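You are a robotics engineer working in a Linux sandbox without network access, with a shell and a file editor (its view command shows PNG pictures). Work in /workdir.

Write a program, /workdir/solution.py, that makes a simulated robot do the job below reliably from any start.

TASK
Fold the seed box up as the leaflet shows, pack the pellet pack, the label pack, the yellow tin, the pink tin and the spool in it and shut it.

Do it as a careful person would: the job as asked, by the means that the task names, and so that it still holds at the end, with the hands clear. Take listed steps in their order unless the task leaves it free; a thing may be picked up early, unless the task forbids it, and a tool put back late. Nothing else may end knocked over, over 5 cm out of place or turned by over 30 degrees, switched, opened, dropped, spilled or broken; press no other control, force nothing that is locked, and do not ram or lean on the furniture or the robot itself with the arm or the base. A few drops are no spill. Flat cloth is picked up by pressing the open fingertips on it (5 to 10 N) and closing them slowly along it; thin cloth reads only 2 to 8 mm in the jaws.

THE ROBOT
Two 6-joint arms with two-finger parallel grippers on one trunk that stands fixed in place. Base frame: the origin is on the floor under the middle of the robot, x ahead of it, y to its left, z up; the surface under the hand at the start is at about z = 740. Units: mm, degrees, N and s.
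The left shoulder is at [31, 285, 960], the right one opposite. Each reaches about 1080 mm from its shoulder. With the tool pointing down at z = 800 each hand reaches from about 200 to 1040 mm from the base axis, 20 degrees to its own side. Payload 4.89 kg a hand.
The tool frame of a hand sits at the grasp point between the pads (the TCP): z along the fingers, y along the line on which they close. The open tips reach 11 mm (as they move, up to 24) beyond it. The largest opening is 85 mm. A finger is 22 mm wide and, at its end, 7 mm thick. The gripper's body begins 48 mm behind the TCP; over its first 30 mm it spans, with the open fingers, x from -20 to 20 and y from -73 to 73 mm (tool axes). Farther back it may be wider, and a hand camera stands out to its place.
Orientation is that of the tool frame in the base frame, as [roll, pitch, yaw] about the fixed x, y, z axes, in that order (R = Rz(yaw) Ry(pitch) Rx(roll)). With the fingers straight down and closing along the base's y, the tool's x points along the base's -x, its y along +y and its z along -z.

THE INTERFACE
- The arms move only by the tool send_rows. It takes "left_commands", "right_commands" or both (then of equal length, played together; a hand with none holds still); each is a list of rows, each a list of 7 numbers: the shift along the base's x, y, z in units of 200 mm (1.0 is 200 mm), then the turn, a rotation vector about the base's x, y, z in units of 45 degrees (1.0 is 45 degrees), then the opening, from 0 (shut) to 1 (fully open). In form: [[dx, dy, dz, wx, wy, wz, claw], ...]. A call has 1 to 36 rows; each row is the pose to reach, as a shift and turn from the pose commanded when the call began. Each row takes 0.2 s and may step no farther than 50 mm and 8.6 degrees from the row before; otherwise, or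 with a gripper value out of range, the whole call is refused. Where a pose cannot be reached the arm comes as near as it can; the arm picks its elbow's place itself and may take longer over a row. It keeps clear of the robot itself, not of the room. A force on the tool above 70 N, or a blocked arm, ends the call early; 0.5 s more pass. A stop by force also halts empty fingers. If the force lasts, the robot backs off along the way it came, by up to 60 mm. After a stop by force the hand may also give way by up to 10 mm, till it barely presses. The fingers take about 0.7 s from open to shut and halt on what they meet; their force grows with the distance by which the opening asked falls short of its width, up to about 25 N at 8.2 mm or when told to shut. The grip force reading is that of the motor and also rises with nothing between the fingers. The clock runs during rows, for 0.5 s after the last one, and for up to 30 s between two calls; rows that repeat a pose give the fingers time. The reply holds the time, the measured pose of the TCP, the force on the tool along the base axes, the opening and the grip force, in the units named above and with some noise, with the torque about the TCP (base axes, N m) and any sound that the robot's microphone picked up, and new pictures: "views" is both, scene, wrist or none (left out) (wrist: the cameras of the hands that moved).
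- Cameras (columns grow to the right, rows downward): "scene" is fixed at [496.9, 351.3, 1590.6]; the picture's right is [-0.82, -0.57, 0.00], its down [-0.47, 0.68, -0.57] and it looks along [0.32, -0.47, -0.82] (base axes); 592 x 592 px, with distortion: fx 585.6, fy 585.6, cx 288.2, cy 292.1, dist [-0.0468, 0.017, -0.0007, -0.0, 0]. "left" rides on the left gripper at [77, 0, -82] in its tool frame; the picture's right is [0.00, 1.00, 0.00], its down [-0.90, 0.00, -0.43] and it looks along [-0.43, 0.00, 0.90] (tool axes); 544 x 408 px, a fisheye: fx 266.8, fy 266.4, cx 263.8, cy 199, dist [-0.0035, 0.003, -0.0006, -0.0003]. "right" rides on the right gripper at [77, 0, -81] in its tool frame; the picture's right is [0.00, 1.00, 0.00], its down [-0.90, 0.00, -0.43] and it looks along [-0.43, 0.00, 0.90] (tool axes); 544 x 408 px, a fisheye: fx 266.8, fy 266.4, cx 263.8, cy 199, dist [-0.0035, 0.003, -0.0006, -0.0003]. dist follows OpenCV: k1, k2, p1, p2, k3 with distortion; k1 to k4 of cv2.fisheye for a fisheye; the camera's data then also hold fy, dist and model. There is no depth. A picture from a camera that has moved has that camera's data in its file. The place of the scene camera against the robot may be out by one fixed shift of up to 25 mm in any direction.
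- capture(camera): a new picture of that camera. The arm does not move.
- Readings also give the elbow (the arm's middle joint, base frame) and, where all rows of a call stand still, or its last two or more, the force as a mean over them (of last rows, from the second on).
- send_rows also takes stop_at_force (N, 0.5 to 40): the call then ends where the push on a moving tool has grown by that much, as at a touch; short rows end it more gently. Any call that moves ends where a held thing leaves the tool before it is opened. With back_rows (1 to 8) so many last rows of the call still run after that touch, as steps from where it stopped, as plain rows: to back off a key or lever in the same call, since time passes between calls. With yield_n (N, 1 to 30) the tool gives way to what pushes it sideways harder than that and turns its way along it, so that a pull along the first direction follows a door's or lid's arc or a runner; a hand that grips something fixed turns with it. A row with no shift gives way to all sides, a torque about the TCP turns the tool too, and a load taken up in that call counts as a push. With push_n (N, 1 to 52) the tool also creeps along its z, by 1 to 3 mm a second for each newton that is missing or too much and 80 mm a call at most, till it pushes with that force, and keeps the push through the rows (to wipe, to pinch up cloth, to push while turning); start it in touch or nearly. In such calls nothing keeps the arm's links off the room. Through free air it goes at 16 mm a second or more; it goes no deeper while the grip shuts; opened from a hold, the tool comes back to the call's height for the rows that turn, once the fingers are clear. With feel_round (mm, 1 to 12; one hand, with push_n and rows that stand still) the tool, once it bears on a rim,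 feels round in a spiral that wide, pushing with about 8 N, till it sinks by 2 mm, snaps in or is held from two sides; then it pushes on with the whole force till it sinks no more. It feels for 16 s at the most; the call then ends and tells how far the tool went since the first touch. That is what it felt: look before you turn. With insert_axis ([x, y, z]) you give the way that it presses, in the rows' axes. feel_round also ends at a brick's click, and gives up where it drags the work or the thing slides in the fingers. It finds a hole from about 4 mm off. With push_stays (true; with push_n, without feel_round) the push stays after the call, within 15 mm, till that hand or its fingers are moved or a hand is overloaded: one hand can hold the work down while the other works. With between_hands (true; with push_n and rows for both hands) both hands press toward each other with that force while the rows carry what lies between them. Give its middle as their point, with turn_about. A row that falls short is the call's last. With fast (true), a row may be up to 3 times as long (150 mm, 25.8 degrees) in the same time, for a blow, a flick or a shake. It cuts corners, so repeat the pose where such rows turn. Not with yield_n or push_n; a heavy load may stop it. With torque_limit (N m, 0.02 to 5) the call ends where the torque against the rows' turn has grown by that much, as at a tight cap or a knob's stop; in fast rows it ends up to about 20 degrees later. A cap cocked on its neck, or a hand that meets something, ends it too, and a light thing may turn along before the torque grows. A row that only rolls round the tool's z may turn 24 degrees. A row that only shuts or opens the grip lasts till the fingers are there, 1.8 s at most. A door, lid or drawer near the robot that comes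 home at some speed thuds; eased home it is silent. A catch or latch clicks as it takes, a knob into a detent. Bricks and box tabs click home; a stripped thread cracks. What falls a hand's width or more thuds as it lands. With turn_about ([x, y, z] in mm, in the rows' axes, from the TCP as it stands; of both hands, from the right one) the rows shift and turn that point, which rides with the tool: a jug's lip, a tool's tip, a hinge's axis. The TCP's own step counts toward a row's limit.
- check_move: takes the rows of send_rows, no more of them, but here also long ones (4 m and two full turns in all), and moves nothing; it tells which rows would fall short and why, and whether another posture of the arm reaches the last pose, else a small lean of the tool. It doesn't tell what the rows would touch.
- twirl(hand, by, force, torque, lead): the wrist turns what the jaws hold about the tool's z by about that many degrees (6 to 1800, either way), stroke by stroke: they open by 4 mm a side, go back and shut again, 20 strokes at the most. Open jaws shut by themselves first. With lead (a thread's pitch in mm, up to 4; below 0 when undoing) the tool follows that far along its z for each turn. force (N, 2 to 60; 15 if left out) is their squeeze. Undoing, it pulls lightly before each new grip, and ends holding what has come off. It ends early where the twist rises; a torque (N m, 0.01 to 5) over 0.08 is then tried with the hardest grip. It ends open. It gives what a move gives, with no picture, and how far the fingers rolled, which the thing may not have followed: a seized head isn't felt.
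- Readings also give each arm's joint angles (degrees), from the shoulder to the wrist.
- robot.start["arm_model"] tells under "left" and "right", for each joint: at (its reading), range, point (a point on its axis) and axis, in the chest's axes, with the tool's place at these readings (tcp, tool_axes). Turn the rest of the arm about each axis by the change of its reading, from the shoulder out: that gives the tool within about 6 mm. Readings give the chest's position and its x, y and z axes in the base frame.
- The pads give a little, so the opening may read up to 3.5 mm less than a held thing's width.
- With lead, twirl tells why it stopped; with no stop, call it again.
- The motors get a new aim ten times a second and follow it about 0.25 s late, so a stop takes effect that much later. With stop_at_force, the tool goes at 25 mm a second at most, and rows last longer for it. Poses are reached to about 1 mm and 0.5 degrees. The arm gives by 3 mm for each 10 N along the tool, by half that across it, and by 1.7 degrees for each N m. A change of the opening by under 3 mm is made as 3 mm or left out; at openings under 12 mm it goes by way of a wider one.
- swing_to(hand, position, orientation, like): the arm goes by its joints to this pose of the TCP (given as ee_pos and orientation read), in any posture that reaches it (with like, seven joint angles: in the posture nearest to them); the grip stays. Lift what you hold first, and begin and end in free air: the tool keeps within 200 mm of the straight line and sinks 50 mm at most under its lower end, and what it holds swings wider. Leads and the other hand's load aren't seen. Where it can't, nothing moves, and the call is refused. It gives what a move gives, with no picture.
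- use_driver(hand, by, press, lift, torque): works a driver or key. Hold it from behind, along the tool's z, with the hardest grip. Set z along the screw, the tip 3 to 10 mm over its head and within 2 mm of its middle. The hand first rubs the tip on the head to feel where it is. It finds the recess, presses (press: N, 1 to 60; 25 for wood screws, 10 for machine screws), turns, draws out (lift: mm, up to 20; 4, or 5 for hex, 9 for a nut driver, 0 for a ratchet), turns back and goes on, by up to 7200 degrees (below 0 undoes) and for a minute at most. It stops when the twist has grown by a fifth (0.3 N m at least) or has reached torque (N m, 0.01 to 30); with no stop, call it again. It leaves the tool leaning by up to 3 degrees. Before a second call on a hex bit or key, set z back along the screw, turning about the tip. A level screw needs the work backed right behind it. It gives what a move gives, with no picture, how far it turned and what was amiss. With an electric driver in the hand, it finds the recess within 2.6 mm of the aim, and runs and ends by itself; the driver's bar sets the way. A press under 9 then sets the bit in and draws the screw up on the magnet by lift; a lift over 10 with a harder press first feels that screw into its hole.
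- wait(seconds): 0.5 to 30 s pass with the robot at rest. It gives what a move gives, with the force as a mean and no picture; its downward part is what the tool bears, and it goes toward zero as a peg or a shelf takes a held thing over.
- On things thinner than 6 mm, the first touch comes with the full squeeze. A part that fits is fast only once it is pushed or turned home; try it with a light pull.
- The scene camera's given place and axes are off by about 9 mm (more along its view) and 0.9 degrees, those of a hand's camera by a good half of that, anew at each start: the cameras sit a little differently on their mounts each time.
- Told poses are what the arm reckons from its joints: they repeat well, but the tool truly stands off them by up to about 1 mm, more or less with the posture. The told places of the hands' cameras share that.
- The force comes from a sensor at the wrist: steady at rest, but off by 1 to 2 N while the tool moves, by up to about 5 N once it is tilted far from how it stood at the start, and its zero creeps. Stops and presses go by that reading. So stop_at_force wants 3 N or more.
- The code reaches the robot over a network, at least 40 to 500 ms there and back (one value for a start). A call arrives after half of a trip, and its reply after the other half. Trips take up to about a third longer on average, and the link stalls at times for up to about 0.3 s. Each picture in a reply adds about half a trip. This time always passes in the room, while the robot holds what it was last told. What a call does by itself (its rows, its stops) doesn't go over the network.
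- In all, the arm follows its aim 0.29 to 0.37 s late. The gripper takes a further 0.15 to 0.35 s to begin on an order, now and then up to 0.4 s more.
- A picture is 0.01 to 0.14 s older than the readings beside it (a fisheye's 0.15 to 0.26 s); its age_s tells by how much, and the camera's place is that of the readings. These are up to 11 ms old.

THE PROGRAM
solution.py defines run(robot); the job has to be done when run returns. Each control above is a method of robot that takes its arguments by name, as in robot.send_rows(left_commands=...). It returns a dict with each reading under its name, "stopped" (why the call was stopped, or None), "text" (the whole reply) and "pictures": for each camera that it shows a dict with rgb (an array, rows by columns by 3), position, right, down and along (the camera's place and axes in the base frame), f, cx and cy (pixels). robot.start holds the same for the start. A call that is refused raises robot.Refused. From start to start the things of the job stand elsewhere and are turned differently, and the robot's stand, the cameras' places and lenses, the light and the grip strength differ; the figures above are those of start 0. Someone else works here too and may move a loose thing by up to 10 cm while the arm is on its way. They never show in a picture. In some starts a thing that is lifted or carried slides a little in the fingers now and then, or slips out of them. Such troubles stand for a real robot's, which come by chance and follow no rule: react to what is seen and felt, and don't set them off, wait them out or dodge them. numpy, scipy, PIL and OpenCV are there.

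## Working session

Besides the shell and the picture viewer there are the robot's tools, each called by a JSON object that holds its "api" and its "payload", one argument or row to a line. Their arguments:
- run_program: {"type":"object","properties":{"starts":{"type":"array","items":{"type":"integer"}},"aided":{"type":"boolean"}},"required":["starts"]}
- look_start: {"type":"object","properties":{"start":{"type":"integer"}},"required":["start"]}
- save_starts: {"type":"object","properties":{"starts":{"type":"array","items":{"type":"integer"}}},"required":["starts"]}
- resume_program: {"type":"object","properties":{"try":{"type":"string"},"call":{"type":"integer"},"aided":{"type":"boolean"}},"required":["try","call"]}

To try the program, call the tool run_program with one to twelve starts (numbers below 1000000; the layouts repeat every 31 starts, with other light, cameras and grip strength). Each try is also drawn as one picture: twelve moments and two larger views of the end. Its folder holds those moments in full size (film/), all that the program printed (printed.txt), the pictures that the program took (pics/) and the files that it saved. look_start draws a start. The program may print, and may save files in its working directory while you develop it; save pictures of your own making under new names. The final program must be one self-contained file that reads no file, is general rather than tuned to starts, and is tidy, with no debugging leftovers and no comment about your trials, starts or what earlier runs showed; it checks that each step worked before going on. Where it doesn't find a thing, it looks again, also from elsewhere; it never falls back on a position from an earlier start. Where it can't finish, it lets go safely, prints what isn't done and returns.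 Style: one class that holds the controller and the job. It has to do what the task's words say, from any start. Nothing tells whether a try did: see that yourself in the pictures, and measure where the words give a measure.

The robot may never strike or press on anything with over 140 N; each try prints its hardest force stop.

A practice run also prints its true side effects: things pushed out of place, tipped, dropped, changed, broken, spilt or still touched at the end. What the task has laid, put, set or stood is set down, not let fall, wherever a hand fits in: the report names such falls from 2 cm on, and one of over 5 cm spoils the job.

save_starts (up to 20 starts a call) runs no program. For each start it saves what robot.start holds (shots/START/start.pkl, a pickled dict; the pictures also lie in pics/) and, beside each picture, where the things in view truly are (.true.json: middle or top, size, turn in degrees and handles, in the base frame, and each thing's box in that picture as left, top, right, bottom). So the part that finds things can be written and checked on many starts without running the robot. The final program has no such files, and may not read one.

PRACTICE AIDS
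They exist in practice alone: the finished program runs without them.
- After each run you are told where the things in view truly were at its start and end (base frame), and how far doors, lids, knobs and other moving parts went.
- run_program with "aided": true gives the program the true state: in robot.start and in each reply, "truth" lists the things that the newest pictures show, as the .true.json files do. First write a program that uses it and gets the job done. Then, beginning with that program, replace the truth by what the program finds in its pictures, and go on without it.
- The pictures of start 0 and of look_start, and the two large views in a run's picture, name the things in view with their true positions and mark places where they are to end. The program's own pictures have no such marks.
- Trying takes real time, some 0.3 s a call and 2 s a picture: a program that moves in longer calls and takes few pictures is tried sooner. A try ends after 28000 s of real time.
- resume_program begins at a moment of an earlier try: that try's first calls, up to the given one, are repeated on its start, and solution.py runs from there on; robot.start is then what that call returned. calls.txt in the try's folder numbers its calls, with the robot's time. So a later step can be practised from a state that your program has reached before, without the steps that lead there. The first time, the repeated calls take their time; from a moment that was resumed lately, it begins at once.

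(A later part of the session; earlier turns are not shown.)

View /workdir/m0.png

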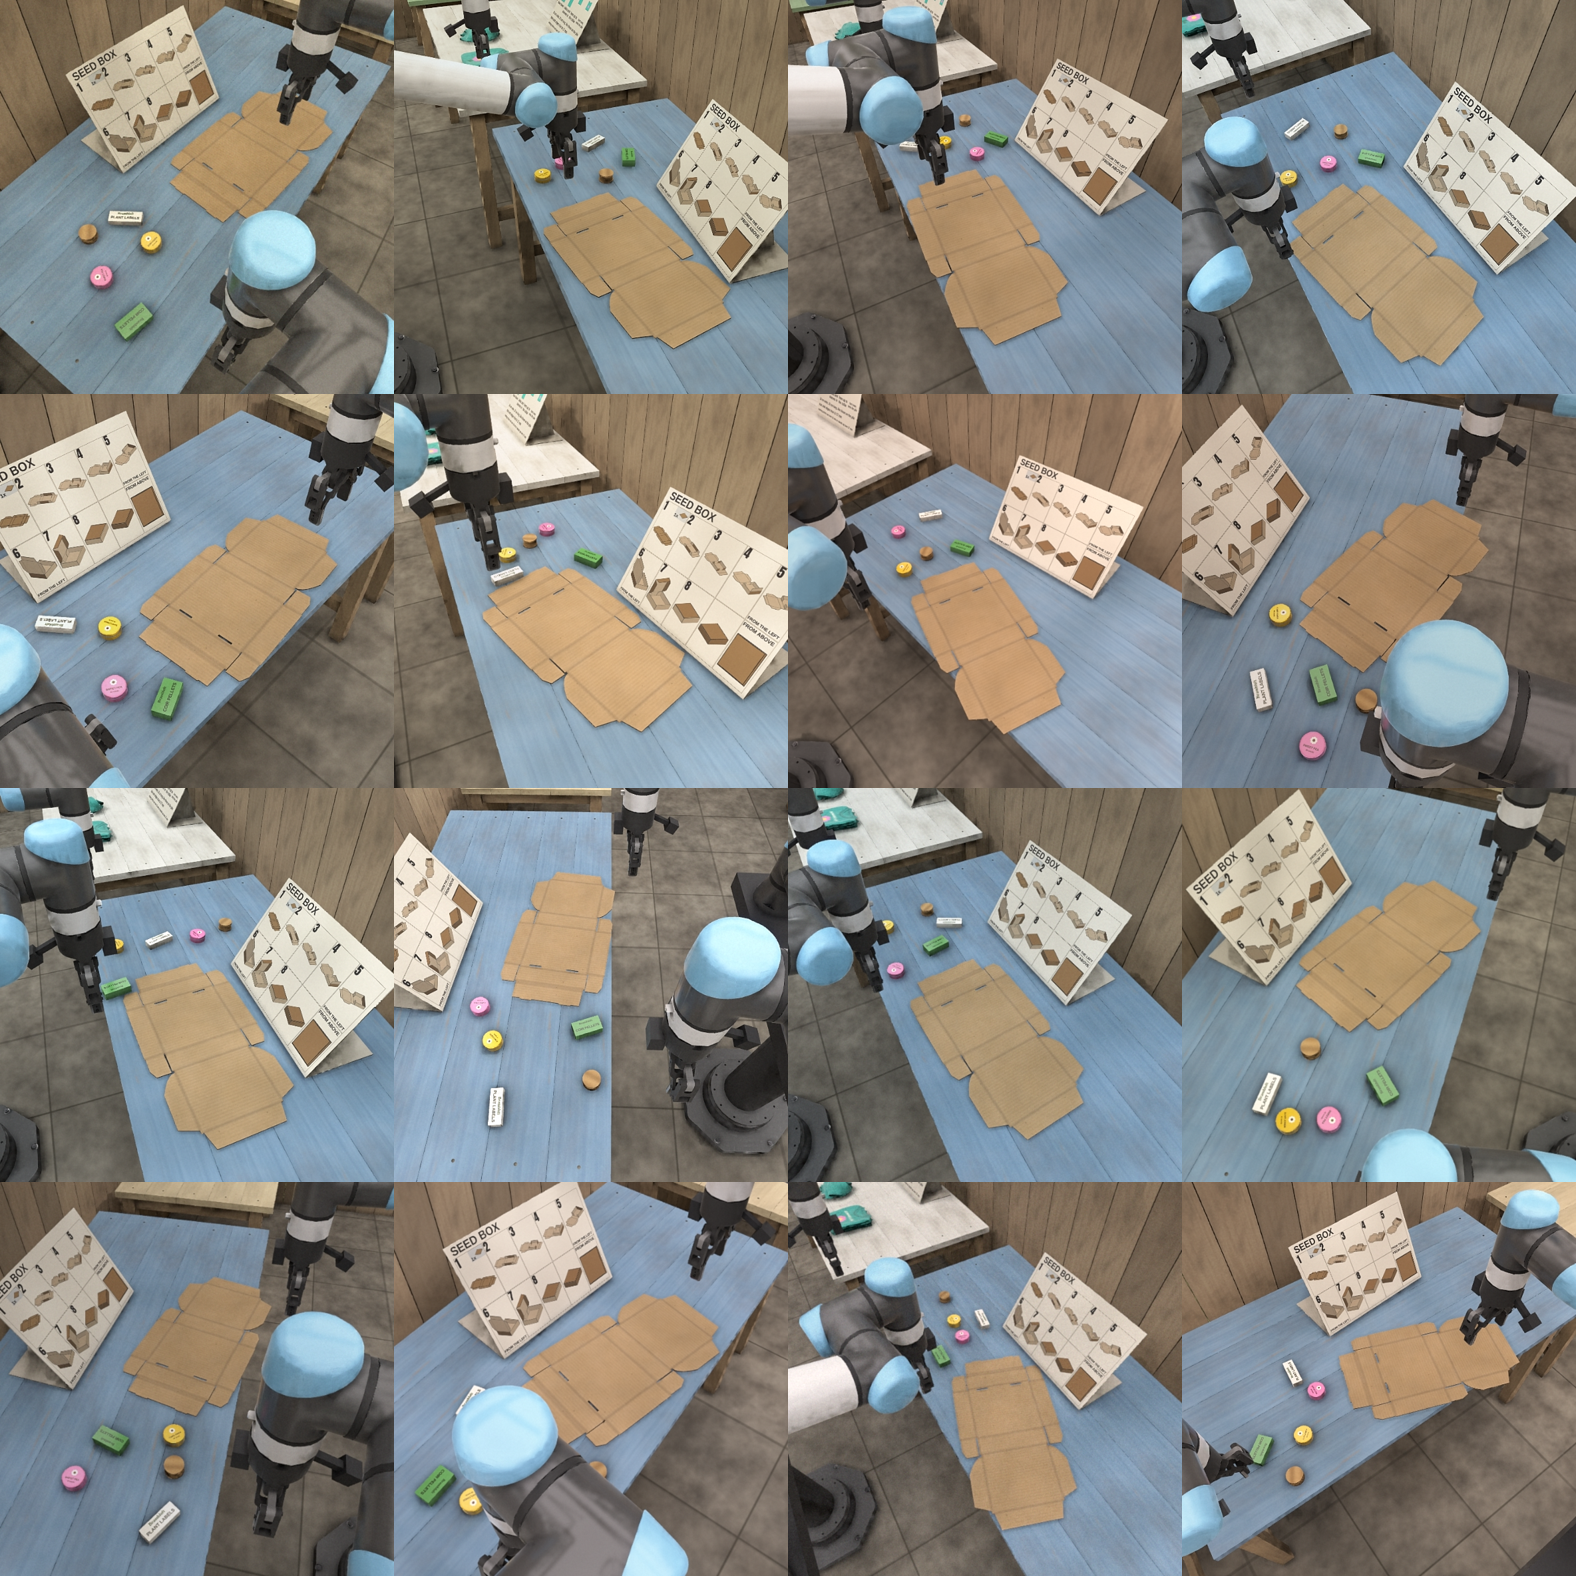

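View /workdir/leaf.png

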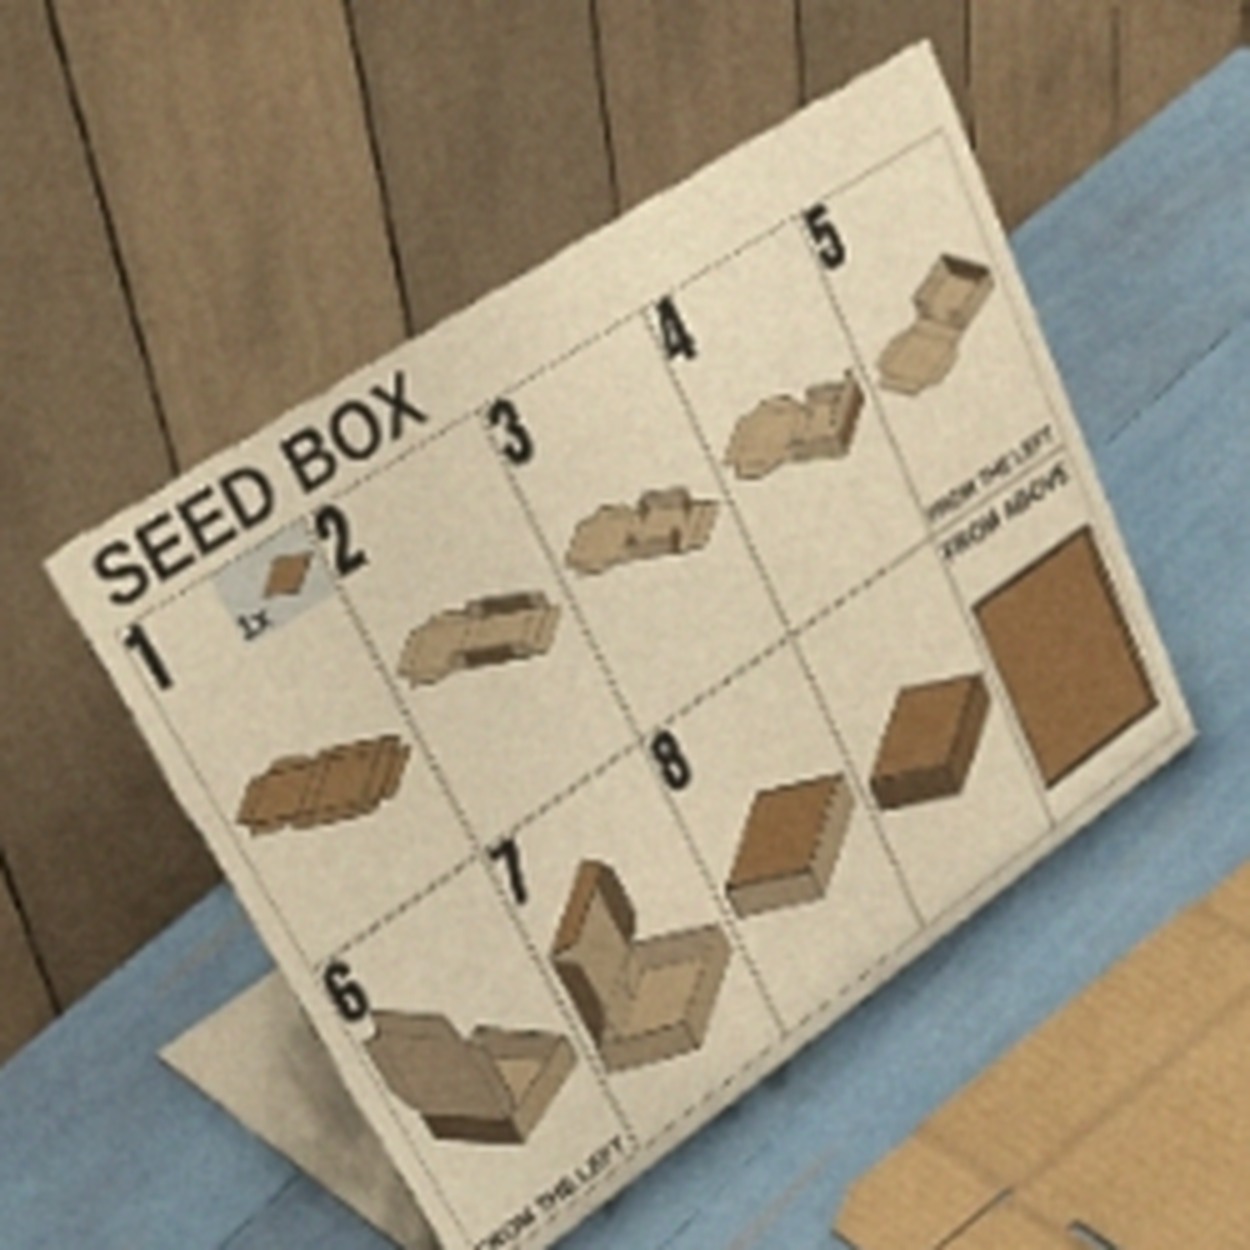

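View /workdir/m1.png

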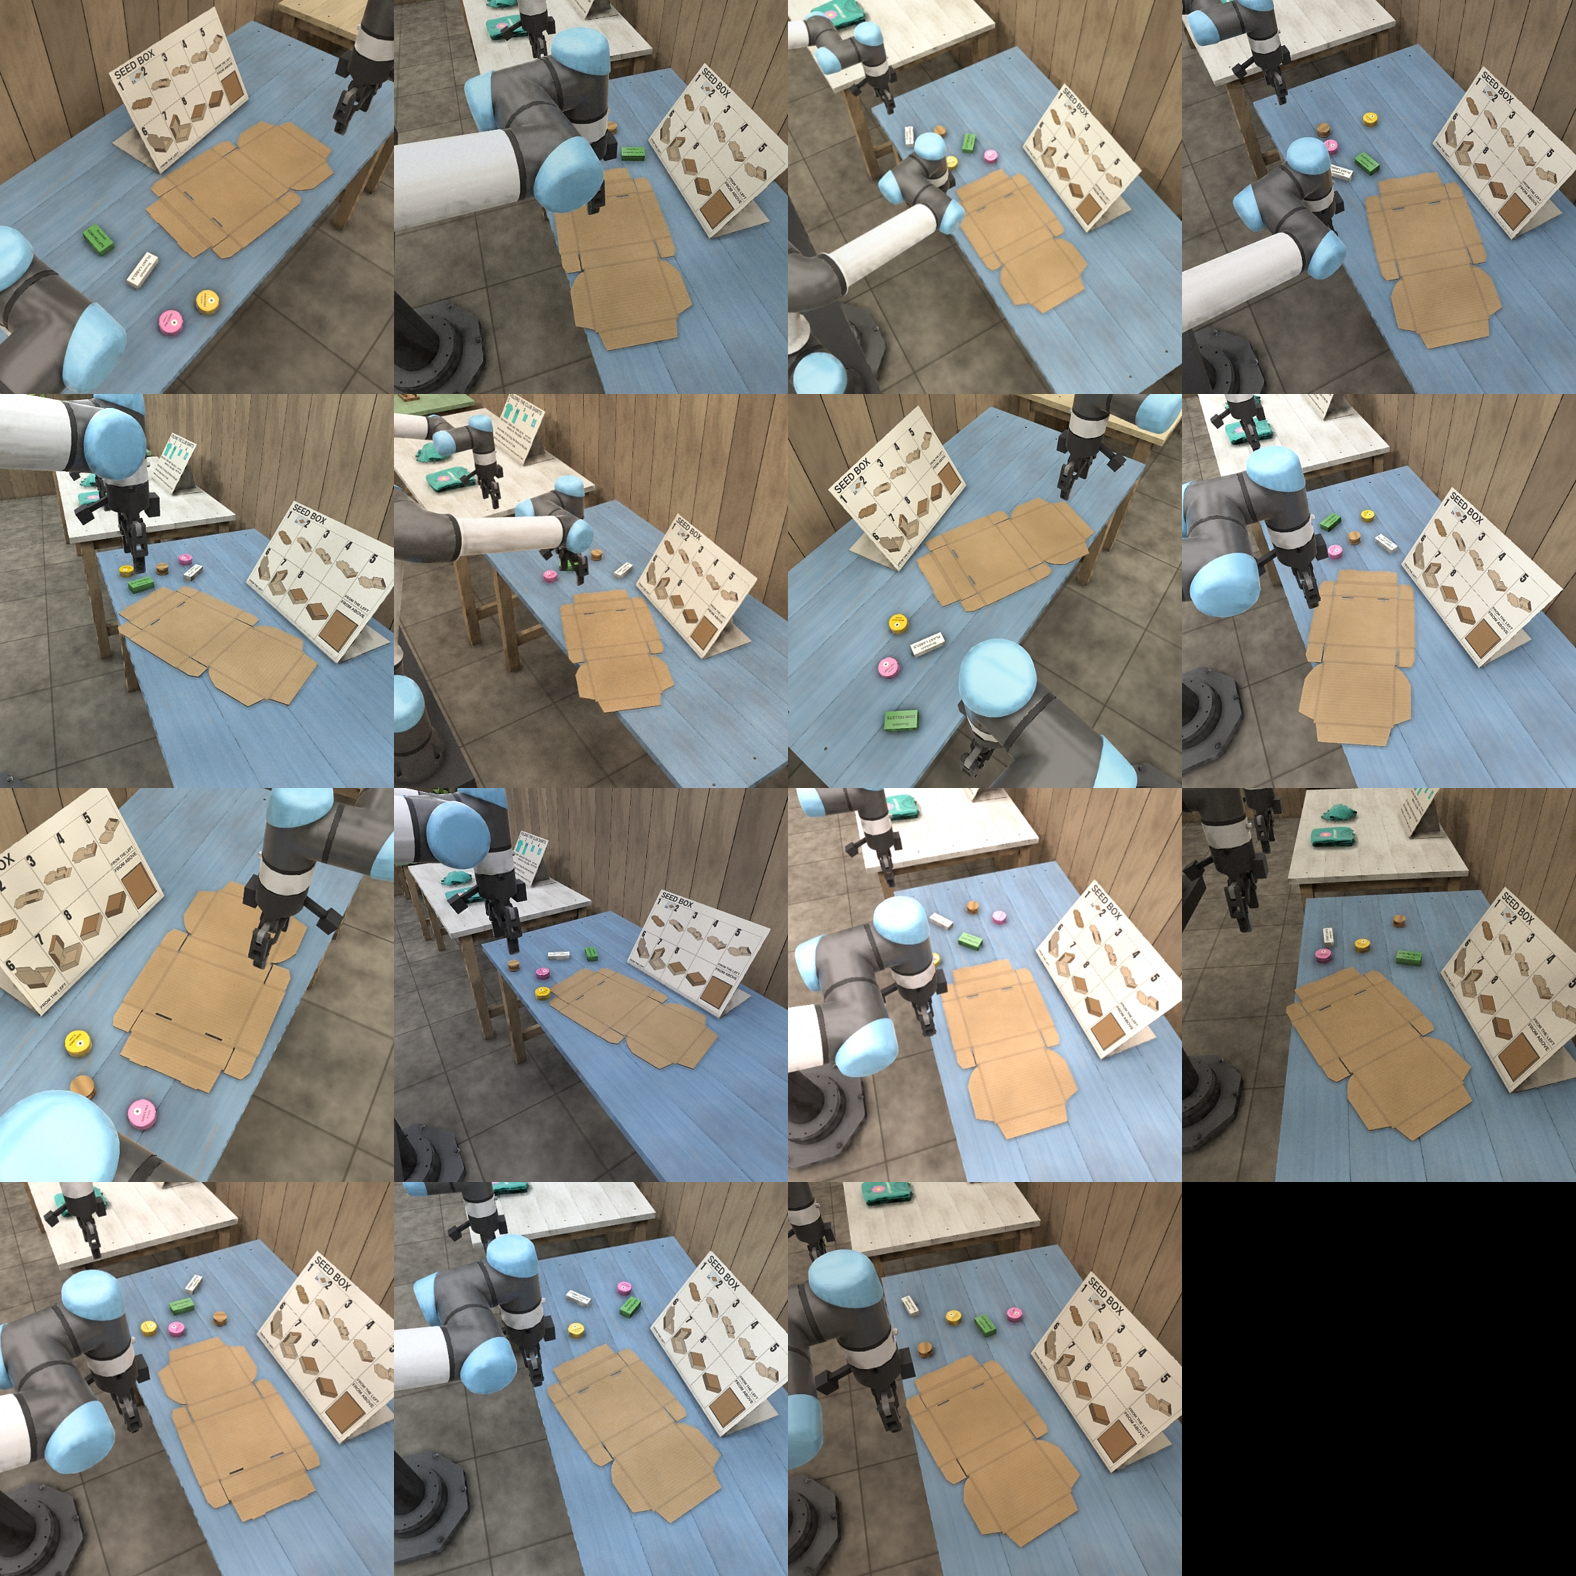

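```bash
cd /workdir; python3 -c "
import json,numpy as np
allth={}
for s in range(31):
    th={}
    for c in ['scene','left','right']:
        for t in json.load(open(f'shots/{s}/pics/000_{c}.true.json'))['things']: th[t['name']]=t
    b=th['seed box']
    a=np.radians(b['yaw']); R=np.array([[np.cos(a),np.sin(a),0],[-np.sin(a),np.cos(a),0],[0,0,1]])
    for n,t in th.items():
        if 'pivot' in t:
            allth.setdefault(n,[]).append((s,R@(np.array(t['centre'])-b['centre']),R@(np.array(t['pivot'])-b['centre']),R@np.array(t['axis']),[R@(np.array(h)-b['centre']) for h in t.get('handles',[])],t['shut_open'],t['now']))
        elif n=='seed box inside':
            print(s,R@(np.array(t['top'])-b['centre']),t['size'],t['yaw'])
np.set_printoptions(precision=1,suppress=True)
for n,l in allth.items():
    l=[x for x in l if x[0]!=28]
    print(n,len(l),'c',np.mean([x[1] for x in l],0),np.std([x[1] for x in l],0),'p',np.mean([x[2] for x in l],0),'ax',np.mean([x[3] for x in l],0),'h',np.mean([x[4] for x in l],0) if l[0][4] else None,l[0][5],set(x[6] for x in l))
"; cat shots/28/pics/000_scene.true.json
```

```text
0 [-0.24373869  1.9850923   2.        ] [176.0, 136.0] 173.0
1 [-0.81115958  1.15845593  2.        ] [176.0, 136.0] -170.0
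2 [-0.05233596  0.99862953  2.        ] [176.0, 136.0] 177.0
3 [-0.48645194  2.18251335  2.        ] [176.0, 136.0] -166.0
4 [0.13951295 1.9951281  2.        ] [176.0, 136.0] -176.0
5 [-0.64203952  1.26007351  2.        ] [176.0, 136.0] -162.0
6 [-0.30901699  0.95105652  2.        ] [176.0, 136.0] 162.0
7 [-0.37460659  0.92718385  2.        ] [176.0, 136.0] 158.0
8 [0.10467191 1.99725907 2.        ] [176.0, 136.0] -177.0
9 [-0.24373869  1.9850923   2.        ] [176.0, 136.0] 173.0
10 [-0.8580511   2.06488457  2.        ] [176.0, 136.0] -176.0
11 [0.55257726 1.30179045 2.        ] [176.0, 136.0] 158.0
12 [0.77023591 1.18605929 2.        ] [176.0, 136.0] 168.0
13 [-0.48384379  1.94059145  2.        ] [176.0, 136.0] 166.0
14 [-0.35836795  0.93358043  2.        ] [176.0, 136.0] 159.0
15 [-0.65113631  1.89103715  2.        ] [176.0, 136.0] 161.0
16 [-0.2783462   1.98053614  2.        ] [176.0, 136.0] 172.0
17 [-0.31286893  1.97537668  2.        ] [176.0, 136.0] 171.0
18 [-0.03490481  1.99969539  2.        ] [176.0, 136.0] 179.0
19 [0.37156135 2.20498122 2.        ] [176.0, 136.0] 163.0
20 [0.1339746  2.23205081 2.        ] [176.0, 136.0] -150.0
21 [-0.78146226  1.84100971  2.        ] [176.0, 136.0] 157.0
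22 [0.02205175 2.23595924 2.        ] [176.0, 136.0] 154.0
23 [0.41347603 1.35241916 2.        ] [176.0, 136.0] 152.0
24 [0.13951295 1.9951281  2.        ] [176.0, 136.0] -176.0
25 [0.55127471 1.92252339 2.        ] [176.0, 136.0] -164.0
26 [-0.06979899  1.99878165  2.        ] [176.0, 136.0] 178.0
27 [0.46947156 0.88294759 2.        ] [176.0, 136.0] -152.0
28 [-0.10467191  1.99725907  2.        ] [176.0, 136.0] -3.0
29 [-0.44828774  2.1906707   2.        ] [176.0, 136.0] -165.0
30 [-0.48645194  2.18251335  2.        ] [176.0, 136.0] -166.0
seed box right side 30 c [127.1   0.    0. ] [0.5 0.8 0. ] p [101.4  -0.1   0. ] ax [-0. -1.  0.] h None [90.0, 0.0] {0.0}
seed box right front ear 28 c [ 126.9 -112.6    0. ] [0.6 0.8 0. ] p [127.6 -83.2   0. ] ax [-1.  0.  0.] h [[ 122.6 -135.1    0. ]] [90.0, 0.0] {-0.0}
seed box right back ear 30 c [126.8 111.8   0. ] [0.7 0.6 0. ] p [127.7  83.2   0. ] ax [ 1. -0.  0.] h [[122.7 133.7   0. ]] [90.0, 0.0] {0.0}
seed box front wall 22 c [  -0.1 -112.2    0. ] [0.5 0.3 0. ] p [ -0.1 -86.7   0. ] ax [-1.  0.  0.] h None [90.0, 0.0] {-0.0}
seed box wall top 19 c [   0.  -141.1    0. ] [0.6 0.4 0. ] p [   0.1 -137.7    0. ] ax [-1.  0.  0.] h None [90.0, 0.0] {-0.0}
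seed box back wall 29 c [ -0.2 112.3   0. ] [0.7 0.4 0. ] p [-0.1 86.6  0. ] ax [ 1. -0.  0.] h None [90.0, 0.0] {-0.0}
seed box inner wall 15 c [   0.1 -169.5    0. ] [0.6 0.3 0. ] p [  -0.  -144.4    0. ] ax [-1. -0.  0.] h [[   0.2 -186.7    0. ]] [90.0, 0.0] {-0.0}
seed box right lid wing 27 c [116.7 222.6   0. ] [1.1 0.6 0. ] p [ 96.8 219.3   0. ] ax [-0. -1.  0.] h [[131.9 234.5   0. ]] [90.0, 0.0] {0.0}
seed box left side 5 c [-127.5   -0.1    0. ] [0.5 0.5 0. ] p [-101.9    0.2    0. ] ax [0. 1. 0.] h None [90.0, 0.0] {0.0}
seed box left front ear 3 c [-127.1 -112.2    0. ] [0.3 0.4 0. ] p [-128.   -83.2    0. ] ax [-1.  0.  0.] h [[-117.  -135.1    0. ]] [90.0, 0.0] {-0.0}
seed box lid 23 c [ -0.2 219.3   0. ] [1.1 0.4 0. ] p [ -0.1 137.6   0. ] ax [ 1. -0.  0.] h None [90.0, 0.0] {0.0}
seed box lid flap 12 c [  0.2 321.9   0. ] [1.6 0.4 0. ] p [  0.1 300.9   0. ] ax [ 1. -0.  0.] h [[  0.2 335.8   0. ]] [90.0, 0.0] {0.0}
seed box left back ear 8 c [-127.1  111.8    0. ] [0.6 0.6 0. ] p [-127.8   83.6    0. ] ax [ 1. -0.  0.] h [[-116.9  133.8    0. ]] [90.0, 0.0] {0.0}
seed box left lid wing 5 c [-117.4  222.5    0. ] [1.4 0.5 0. ] p [-97.4 219.5   0. ] ax [-0.  1.  0.] h [[-132.2  234.5    0. ]] [90.0, 0.0] {0.0}
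{"time_s": 0.0, "things": [{"name": "seed box", "centre": [783.0, -248.0, 741.0], "size": [203.0, 173.0, 3.0], "yaw": -3.0, "tilt": 0, "foot_top_z": [740.0, 743.0], "box": [291, 324, 442, 449]}, {"name": "pellet pack", "centre": [832.0, 256.0, 752.0], "size": [75.0, 40.0, 24.0], "yaw": 177.0, "tilt": 0, "foot_top_z": [740.0, 764.0], "box": [254, 173, 292, 201]}, {"name": "seed box inside", "top": [783.0, -246.0, 743.0], "size": [176.0, 136.0], "yaw": -3.0}, {"name": "label pack", "centre": [918.0, 345.0, 750.0], "size": [85.0, 30.0, 20.0], "yaw": -140.0, "tilt": 0, "foot_top_z": [740.0, 760.0], "box": [278, 139, 304, 170]}, {"name": "yellow tin", "centre": [696.0, 207.0, 751.0], "size": [50.0, 50.0, 22.0], "yaw": -90.0, "tilt": 0, "foot_top_z": [740.0, 762.0], "box": [211, 208, 236, 232]}, {"name": "pink tin", "centre": [774.0, 166.0, 751.0], "size": [50.0, 50.0, 22.0], "yaw": 44.0, "tilt": 0, "foot_top_z": [740.0, 762.0], "box": [253, 210, 277, 234]}, {"name": "spool", "centre": [920.0, 150.0, 753.0], "size": [44.0, 44.0, 26.0], "yaw": -22.0, "tilt": 0, "foot_top_z": [740.0, 766.0], "box": [320, 194, 341, 217]}, {"name": "seed box left side", "centre": [656.0, -242.0, 741.0], "moves": "turns", "axis": [0.05, 1.0, 0.0], "pivot": [682.0, -243.0, 741.0], "now": 0.0, "shut_open": [90.0, 0.0], "box": [264, 361, 330, 459]}, {"name": "seed box left back ear", "centre": [662.0, -130.0, 741.0], "handles": [[673.0, -109.0, 741.0]], "moves": "turns", "axis": [1.0, -0.05, 0.0], "pivot": [660.0, -159.0, 741.0], "now": 0.0, "shut_open": [90.0, 0.0], "box": [258, 336, 290, 371]}, {"name": "seed box left front ear", "centre": [650.0, -354.0, 741.0], "handles": [[659.0, -377.0, 741.0]], "moves": "turns", "axis": [-1.0, 0.05, 0.0], "pivot": [651.0, -325.0, 741.0], "now": -0.0, "shut_open":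 [90.0, 0.0], "box": [302, 447, 344, 491]}, {"name": "seed box left lid wing", "centre": [678.0, -20.0, 741.0], "handles": [[663.0, -7.0, 741.0]], "moves": "turns", "axis": [0.05, 1.0, 0.0], "pivot": [697.0, -24.0, 741.0], "now": 0.0, "shut_open": [90.0, 0.0], "box": [236, 274, 281, 335]}, {"name": "seed box back wall", "centre": [789.0, -136.0, 741.0], "moves": "turns", "axis": [1.0, -0.05, 0.0], "pivot": [787.0, -162.0, 741.0], "now": -0.0, "shut_open": [90.0, 0.0], "box": [281, 303, 393, 360]}, {"name": "seed box front wall", "centre": [777.0, -360.0, 741.0], "moves": "turns", "axis": [-1.0, 0.05, 0.0], "pivot": [779.0, -335.0, 741.0], "now": -0.0, "shut_open": [90.0, 0.0], "box": [332, 404, 460, 479]}, {"name": "seed box wall top", "centre": [776.0, -389.0, 741.0], "moves": "turns", "axis": [-1.0, 0.05, 0.0], "pivot": [776.0, -386.0, 741.0], "now": -0.0, "shut_open": [90.0, 0.0], "box": [347, 432, 459, 482]}, {"name": "seed box lid", "centre": [794.0, -29.0, 741.0], "moves": "turns", "axis": [1.0, -0.05, 0.0], "pivot": [790.0, -111.0, 741.0], "now": 0.0, "shut_open": [90.0, 0.0], "box": [252, 244, 379, 337]}, {"name": "seed box inner wall", "centre": [774.0, -417.0, 741.0], "handles": [[773.0, -435.0, 741.0]], "moves": "turns", "axis": [-1.0, 0.05, 0.0], "pivot": [776.0, -392.0, 741.0], "now": -0.0, "shut_open": [90.0, 0.0], "box": [348, 435, 475, 512]}]}
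```

```bash
mkdir -p /workdir/dev; cd /workdir; cat > solution.py <<'EOF'
import numpy as np
from scipy.spatial.transform import Rotation as Rot

def pose(r, h):
    return np.array(r[h+'_ee_pos'], float), Rot.from_euler('xyz', r[h+'_orientation'], degrees=True)

def frame(z, x):
    z = np.array(z, float); z /= np.linalg.norm(z)
    x = np.array(x, float); x -= z*(x@z); x /= np.linalg.norm(x)
    return Rot.from_matrix(np.c_[x, np.cross(z, x), z])

def run(robot):
    st = {'r': robot.start}
    def go(h, p, R, g=1.0, views=None):
        p0, R0 = pose(st['r'], h)
        d = np.array(p) - p0; w = (R*R0.inv()).as_rotvec(degrees=True)
        n = int(max(np.linalg.norm(d)/40, np.linalg.norm(w)/7, 1))+1
        rows = [list(d*(i/n)/200)+list(w*(i/n)/45)+[g] for i in range(1, n+1)]
        rows += [rows[-1]]*3
        kw = {h+'_commands': rows}
        if views: kw['views'] = views
        st['r'] = robot.send_rows(**kw)
        print(st['r']['text'])
    print([m for m in dir(robot) if not m.startswith('_')])
    print(robot.start.get('truth'))
    # look straight down: along = (-.43,0,.9) in tool axes
    def cam_pose(c, along, down):
        Rc = frame(along, np.cross(down, along))  # x = right
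        Tc = Rot.from_matrix(np.c_[[0,1,0],[-.9022,0,-.4312],[-.4312,0,.9022]])
        R = Rc*Tc.inv()
        return np.array(c)-R.apply([77,0,-82]), R
    for c in ([780,-250,960],[780,-430,960],[790,-560,900],[800,-170,880]):
        go('right', *cam_pose(c, [0,0,-1], [1,0,0]), views='wrist')
    for y in (-200,-270,-340,-410):
        go('right', *cam_pose([890,y,960], [0.9,0,-0.45], [0.45,0,0.9]), views='wrist')
    go('right', [700,-300,900], frame([0,0,-1],[-1,0,0]), 0.0, views='both')
EOF
```

```text
(no output)
```

```bash
cd /workdir; cat > dev/cam.py <<'EOF'
import numpy as np, cv2, json
def project(c, P):
    P=np.asarray(P,float)-np.array(c['position'])
    x=P@np.array(c['right']); y=P@np.array(c['down']); z=P@np.array(c['along'])
    k=c['dist']
    if c['model']=='fisheye':
        r=np.hypot(x,y)+1e-9; t=np.arctan2(r,z)
        s=t*(1+k[0]*t**2+k[1]*t**4+k[2]*t**6+k[3]*t**8)/r
        u,v=x*s,y*s
    else:
        a,b=x/z,y/z; r2=a*a+b*b; s=1+k[0]*r2+k[1]*r2**2+k[4]*r2**3
        u=a*s+2*k[2]*a*b+k[3]*(r2+2*a*a); v=b*s+k[2]*(r2+2*b*b)+2*k[3]*a*b
    return np.stack([c['cx']+c['f']*u,c['cy']+c['fy']*v],-1)
def ray(c,uv):
    uv=np.asarray(uv,float).reshape(-1,1,2)
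    K=np.array([[c['f'],0,c['cx']],[0,c['fy'],c['cy']],[0,0,1]])
    if c['model']=='fisheye': n=cv2.fisheye.undistortPoints(uv,K,np.array(c['dist'],float))
    else: n=cv2.undistortPoints(uv,K,np.array(c['dist'],float))
    n=n.reshape(-1,2)
    return n[:,:1]*np.array(c['right'])+n[:,1:]*np.array(c['down'])+np.array(c['along'])
def onplane(c,uv,z):
    d=ray(c,uv); p=np.array(c['position']); return p+d*((z-p[2])/d[:,2:])
def load(path):
    c=json.load(open(path[:-4]+'.json')); c['rgb']=cv2.imread(path)[...,::-1].copy(); return c
def ortho(c,org,ex,ey,w,h,interp=cv2.INTER_CUBIC):
    i,j=np.meshgrid(np.arange(w),np.arange(h))
    P=np.array(org,float)+i[...,None]*np.array(ex,float)+j[...,None]*np.array(ey,float)
    uv=project(c,P).astype(np.float32)
    return cv2.remap(c['rgb'],uv[...,0],uv[...,1],interp)
EOF
cd dev; python3 -c "
from cam import *
c=load('../shots/0/pics/000_scene.png')
print(onplane(c,[[188,238],[329,147],[122,211]],740))
"
```

```text
[[1056.52939739 -128.52288173  740.        ]
 [ 971.86235278 -493.5768533   740.        ]
 [1208.40373629 -107.98431957  740.        ]]
```

```bash
cd /workdir; sed -i 's/\[890,y,960\], \[0.9,0,-0.45\], \[0.45,0,0.9\]/[880,y,930], [0.95,0,-0.3], [0.3,0,0.95]/; s/(-200,-270,-340,-410)/(-180,-250,-320,-390)/' solution.py
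```

```text
(no output)
```

{"api": "run_program", "payload": {
  "starts": [0],
  "aided": true
}}

```text
start 0: the program ran to its end; ended at 22 s after 9 calls; force stops 0; side effects: none; picture: runs/003_start0/film.png
truly, at the start (base frame, mm): seed box middle [803.0, -305.0, 741.0], turned 173.0 degrees; pellet pack middle [751.0, 228.0, 752.0], turned 78.0 degrees; seed box inside top [803.0, -307.0, 743.0], turned 173.0 degrees; label pack middle [941.0, 35.0, 750.0], turned -147.0 degrees; yellow tin middle [844.0, 53.0, 751.0], turned -93.0 degrees; pink tin middle [880.0, 192.0, 751.0], turned -31.0 degrees; spool middle [986.0, 127.0, 753.0], turned 134.0 degrees; seed box right side middle [677.0, -289.0, 741.0], turned to 0.0 degrees (shut 90.0, open 0.0); seed box right front ear middle [691.0, -178.0, 741.0], turned to -0.0 degrees (shut 90.0, open 0.0); seed box right back ear middle [664.0, -400.0, 741.0], turned to 0.0 degrees (shut 90.0, open 0.0); seed box front wall middle [817.0, -194.0, 741.0], turned to -0.0 degrees (shut 90.0, open 0.0); seed box wall top middle [821.0, -165.0, 741.0], turned to -0.0 degrees (shut 90.0, open 0.0); seed box back wall middle [790.0, -416.0, 741.0], turned to -0.0 degrees (shut 90.0, open 0.0); seed box inner wall middle [824.0, -137.0, 741.0], turned to -0.0 degrees (shut 90.0, open 0.0); seed box right lid wing middle [660.0, -511.0, 741.0], turned to 0.0 degrees (shut 90.0, open 0.0); seed box left side middle [930.0, -321.0, 741.0], turned to 0.0 degrees (shut 90.0, open 0.0)
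truly, at the end (base frame, mm): seed box middle [803.0, -305.0, 741.0], turned 173.0 degrees; pellet pack middle [751.0, 228.0, 752.0], turned 78.0 degrees; seed box inside top [803.0, -307.0, 743.0], turned 173.0 degrees; label pack middle [941.0, 35.0, 750.0], turned -147.0 degrees; yellow tin middle [844.0, 53.0, 751.0], turned -93.0 degrees; pink tin middle [880.0, 192.0, 751.0], turned -31.0 degrees; spool middle [986.0, 127.0, 753.0], turned 134.0 degrees; seed box right side middle [677.0, -289.0, 741.0], turned to 0.0 degrees (shut 90.0, open 0.0); seed box right back ear middle [664.0, -400.0, 741.0], turned to 0.0 degrees (shut 90.0, open 0.0); seed box right front ear middle [691.0, -178.0, 741.0], turned to -0.0 degrees (shut 90.0, open 0.0); seed box back wall middle [790.0, -416.0, 741.0], turned to -0.0 degrees (shut 90.0, open 0.0); seed box front wall middle [817.0, -194.0, 741.0], turned to -0.0 degrees (shut 90.0, open 0.0); seed box wall top middle [821.0, -165.0, 741.0], turned to -0.0 degrees (shut 90.0, open 0.0); seed box inner wall middle [824.0, -137.0, 741.0], turned to -0.0 degrees (shut 90.0, open 0.0); seed box right lid wing middle [660.0, -511.0, 741.0], turned to 0.0 degrees (shut 90.0, open 0.0); seed box left side middle [930.0, -321.0, 741.0], turned to 0.0 degrees (shut 90.0, open 0.0)
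truly, parts that move: seed box right side turns from 90 (shut) to 0 (open) degrees: 0 at the start, 0 to 0 on the way, 0 at the end; seed box right front ear turns from 90 (shut) to 0 (open) degrees: -0 at the start, -0 to -0 on the way, -0 at the end; seed box right back ear turns from 90 (shut) to 0 (open) degrees: 0 at the start, 0 to 0 on the way, 0 at the end; seed box front wall turns from 90 (shut) to 0 (open) degrees: -0 at the start, -0 to -0 on the way, -0 at the end; seed box wall top turns from 90 (shut) to 0 (open) degrees: -0 at the start, -0 to -0 on the way, -0 at the end; seed box back wall turns from 90 (shut) to 0 (open) degrees: -0 at the start, -0 to -0 on the way, -0 at the end; seed box inner wall turns from 90 (shut) to 0 (open) degrees: -0 at the start, -0 to -0 on the way, -0 at the end; seed box right lid wing turns from 90 (shut) to 0 (open) degrees: 0 at the start, 0 to 0 on the way, 0 at the end
me_s: 17.4
left_ee_pos: [529.7, 183.0, 996.9]
left_orientation: [179.9, 0.1, -179.9]
left_ft_force: [-1.4, -0.3, 0.1]
left_mean force: [-1.02, -0.05, 0.13]
left_moment: [0.06, -0.18, 0.0]
left_gripper_width: 85.1
left_finger_force: 0.0
left_joint angles: [12.0, 5.9, 0.0, 105.6, 111.6, 90.1, 12.1]
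left_elbow: [102.0, 403.8, 1383.0]
right_ee_pos: [992.3, -320.4, 929.9]
right_orientation: [179.6, 47.1, 179.8]
right_ft_force: [0.9, 0.0, -0.6]
right_mean force: [0.61, -0.43, -0.35]
right_moment: [0.05, -0.04, 0.05]
right_gripper_width: 85.1
right_finger_force: 0.0
right_joint angles: [-2.7, 53.2, 0.0, 66.3, 166.6, 87.7, -1.7]
right_elbow: [400.0, -429.1, 1214.9]
right joints allow a turn about the tool's z of: [170.0, -170.0]
chest position: [-0.2, -0.1, 959.8]
chest axes: [[1.0, 0.0, 0.0], [0.0, 1.0, 0.0], [0.0, 0.0, 1.0]]
time_s: 19.2
left_ee_pos: [529.7, 183.2, 996.9]
left_orientation: [179.9, 0.1, -179.9]
left_ft_force: [-1.1, -0.3, 0.9]
left_mean force: [-1.19, -0.12, 0.58]
left_moment: [0.06, -0.17, -0.01]
left_gripper_width: 85.1
left_finger_force: 0.0
left_joint angles: [12.0, 5.9, 0.0, 105.6, 111.6, 90.1, 12.1]
left_elbow: [102.0, 403.8, 1383.0]
right_ee_pos: [992.5, -390.0, 930.1]
right_orientation: [-179.9, 46.7, -179.9]
right_ft_force: [1.0, -0.8, 0.3]
right_mean force: [0.92, -0.95, -0.01]
right_moment: [0.14, 0.07, 0.14]
right_gripper_width: 85.1
right_finger_force: 0.0
right_joint angles: [-7.9, 52.4, 0.0, 67.6, 166.4, 84.3, -5.5]
right_elbow: [394.0, -459.1, 1220.0]
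right joints allow a turn about the tool's z of: [180.0, -170.0]
chest position: [-0.2, -0.1, 959.8]
chest axes: [[1.0, 0.0, 0.0], [0.0, 1.0, 0.0], [0.0, 0.0, 1.0]]
time_s: 22.2
left_ee_pos: [529.7, 183.0, 996.8]
left_orientation: [179.9, 0.1, 180.0]
left_ft_force: [-0.5, 0.3, 0.3]
left_mean force: [-0.51, 0.33, 0.06]
left_moment: [-0.04, -0.07, -0.01]
left_gripper_width: 85.1
left_finger_force: 0.1
left_joint angles: [12.0, 5.9, 0.0, 105.6, 111.6, 90.1, 12.1]
left_elbow: [102.0, 403.8, 1383.0]
right_ee_pos: [700.2, -300.2, 900.2]
right_orientation: [179.9, 0.3, -179.9]
right_ft_force: [0.4, -0.2, -0.5]
right_mean force: [-0.08, 0.13, -0.64]
right_moment: [0.04, 0.06, 0.01]
right_gripper_width: 0.0
right_finger_force: 17.5
right_joint angles: [-1.3, 27.5, 0.0, 92.4, 120.1, 89.9, -1.4]
right_elbow: [256.1, -417.0, 1337.1]
right joints allow a turn about the tool's z of: [170.0, -170.0]
chest position: [-0.2, -0.1, 959.8]
chest axes: [[1.0, 0.0, 0.0], [0.0, 1.0, 0.0], [0.0, 0.0, 1.0]]
```

```bash
cd /workdir; ls -R runs/003_start0; head -c 1200 runs/003_start0/printed.txt; cat runs/003_start0/calls.txt; python3 -c "
from PIL import Image
import glob
f=sorted(glob.glob('runs/003_start0/pics/*right.png'))
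print(f)
for k in range(2):
  W=Image.new('RGB',(816*2,612*2))
  for i,p in enumerate(f[1+4*k:5+4*k]): W.paste(Image.open(p).resize((816,612),Image.LANCZOS),((i%2)*816,(i//2)*612))
  W.save(f'm{k}.png')
"
```

```text
runs/003_start0:
calls.txt
film
film.png
pics
printed.txt
solution.py

runs/003_start0/film:
00_0s.png
01_0s.png
02_7s.png
03_7s.png
04_14s.png
05_14s.png
06_19s.png
07_19s.png
08_22s.png
09_22s.png
10_22s.png
11_22s.png

runs/003_start0/pics:
000_left.json
000_left.png
000_right.json
000_right.png
000_scene.json
000_scene.png
001_right.json
001_right.png
002_right.json
002_right.png
003_right.json
003_right.png
005_right.json
005_right.png
006_right.json
006_right.png
008_right.json
008_right.png
009_right.json
009_right.png
010_right.json
010_right.png
012_right.json
012_right.png
012_scene.json
012_scene.png
['Refused', 'start']
[{'name': 'seed box', 'centre': [803.0, -305.0, 741.0], 'size': [203.0, 173.0, 3.0], 'yaw': 173.0, 'tilt': 0, 'foot_top_z': [740.0, 743.0]}, {'name': 'pellet pack', 'centre': [751.0, 228.0, 752.0], 'size': [75.0, 40.0, 24.0], 'yaw': 78.0, 'tilt': 0, 'foot_top_z': [740.0, 764.0]}, {'name': 'seed box inside', 'top': [803.0, -307.0, 743.0], 'size': [176.0, 136.0], 'yaw': 173.0}, {'name': 'label pack', 'centre': [941.0, 35.0, 750.0], 'size': [85.0, 30.0, 20.0], 'yaw': -147.0, 'tilt': 0, 'foot_top_z': [740.0, 760.0]}, {'name': 'yellow tin', 'centre': [844.0, 53.0, 751.0], 'size': [50.0, 50.0, 22.0], 'yaw': -93.0, 'tilt': 0, 'foot_top_z': [740.0, 762.0]}, {'name': 'pink tin', 'centre': [880.0, 192.0, 751.0], 'size': [50.0, 50.0, 22.0], 'yaw': -31.0, 'tilt': 0, 'foot_top_z': [740.0, 762.0]}, {'name': 'spool', 'centre': [986.0, 127.0, 753.0], 'size': [44.0, 44.0, 26.0], 'yaw': 134.0, 'tilt': 0, 'foot_top_z': [740.0, 766.0]}, {'name': 'seed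 box right side', 'centre': [677.0, -289.0, 741.0], 'moves': 'turns', 'axis': [0.12, 0.99, 0.0], 'pivot': [703.0, -292.0, 741.0], 'now': 0.0, 'shut_open': [90.0, 0.0]}, {'name': 'seed box right front ear', 'centre': [691.0, -178.0, 741 2.5 s send_rows
2 4.9 s send_rows
3 7.0 s send_rows
4 10.4 s send_rows
5 13.9 s send_rows
6 15.7 s send_rows
7 17.4 s send_rows
8 19.2 s send_rows
9 22.2 s send_rows
['runs/003_start0/pics/000_right.png', 'runs/003_start0/pics/001_right.png', 'runs/003_start0/pics/002_right.png', 'runs/003_start0/pics/003_right.png', 'runs/003_start0/pics/005_right.png', 'runs/003_start0/pics/006_right.png', 'runs/003_start0/pics/008_right.png', 'runs/003_start0/pics/009_right.png', 'runs/003_start0/pics/010_right.png', 'runs/003_start0/pics/012_right.png']
```

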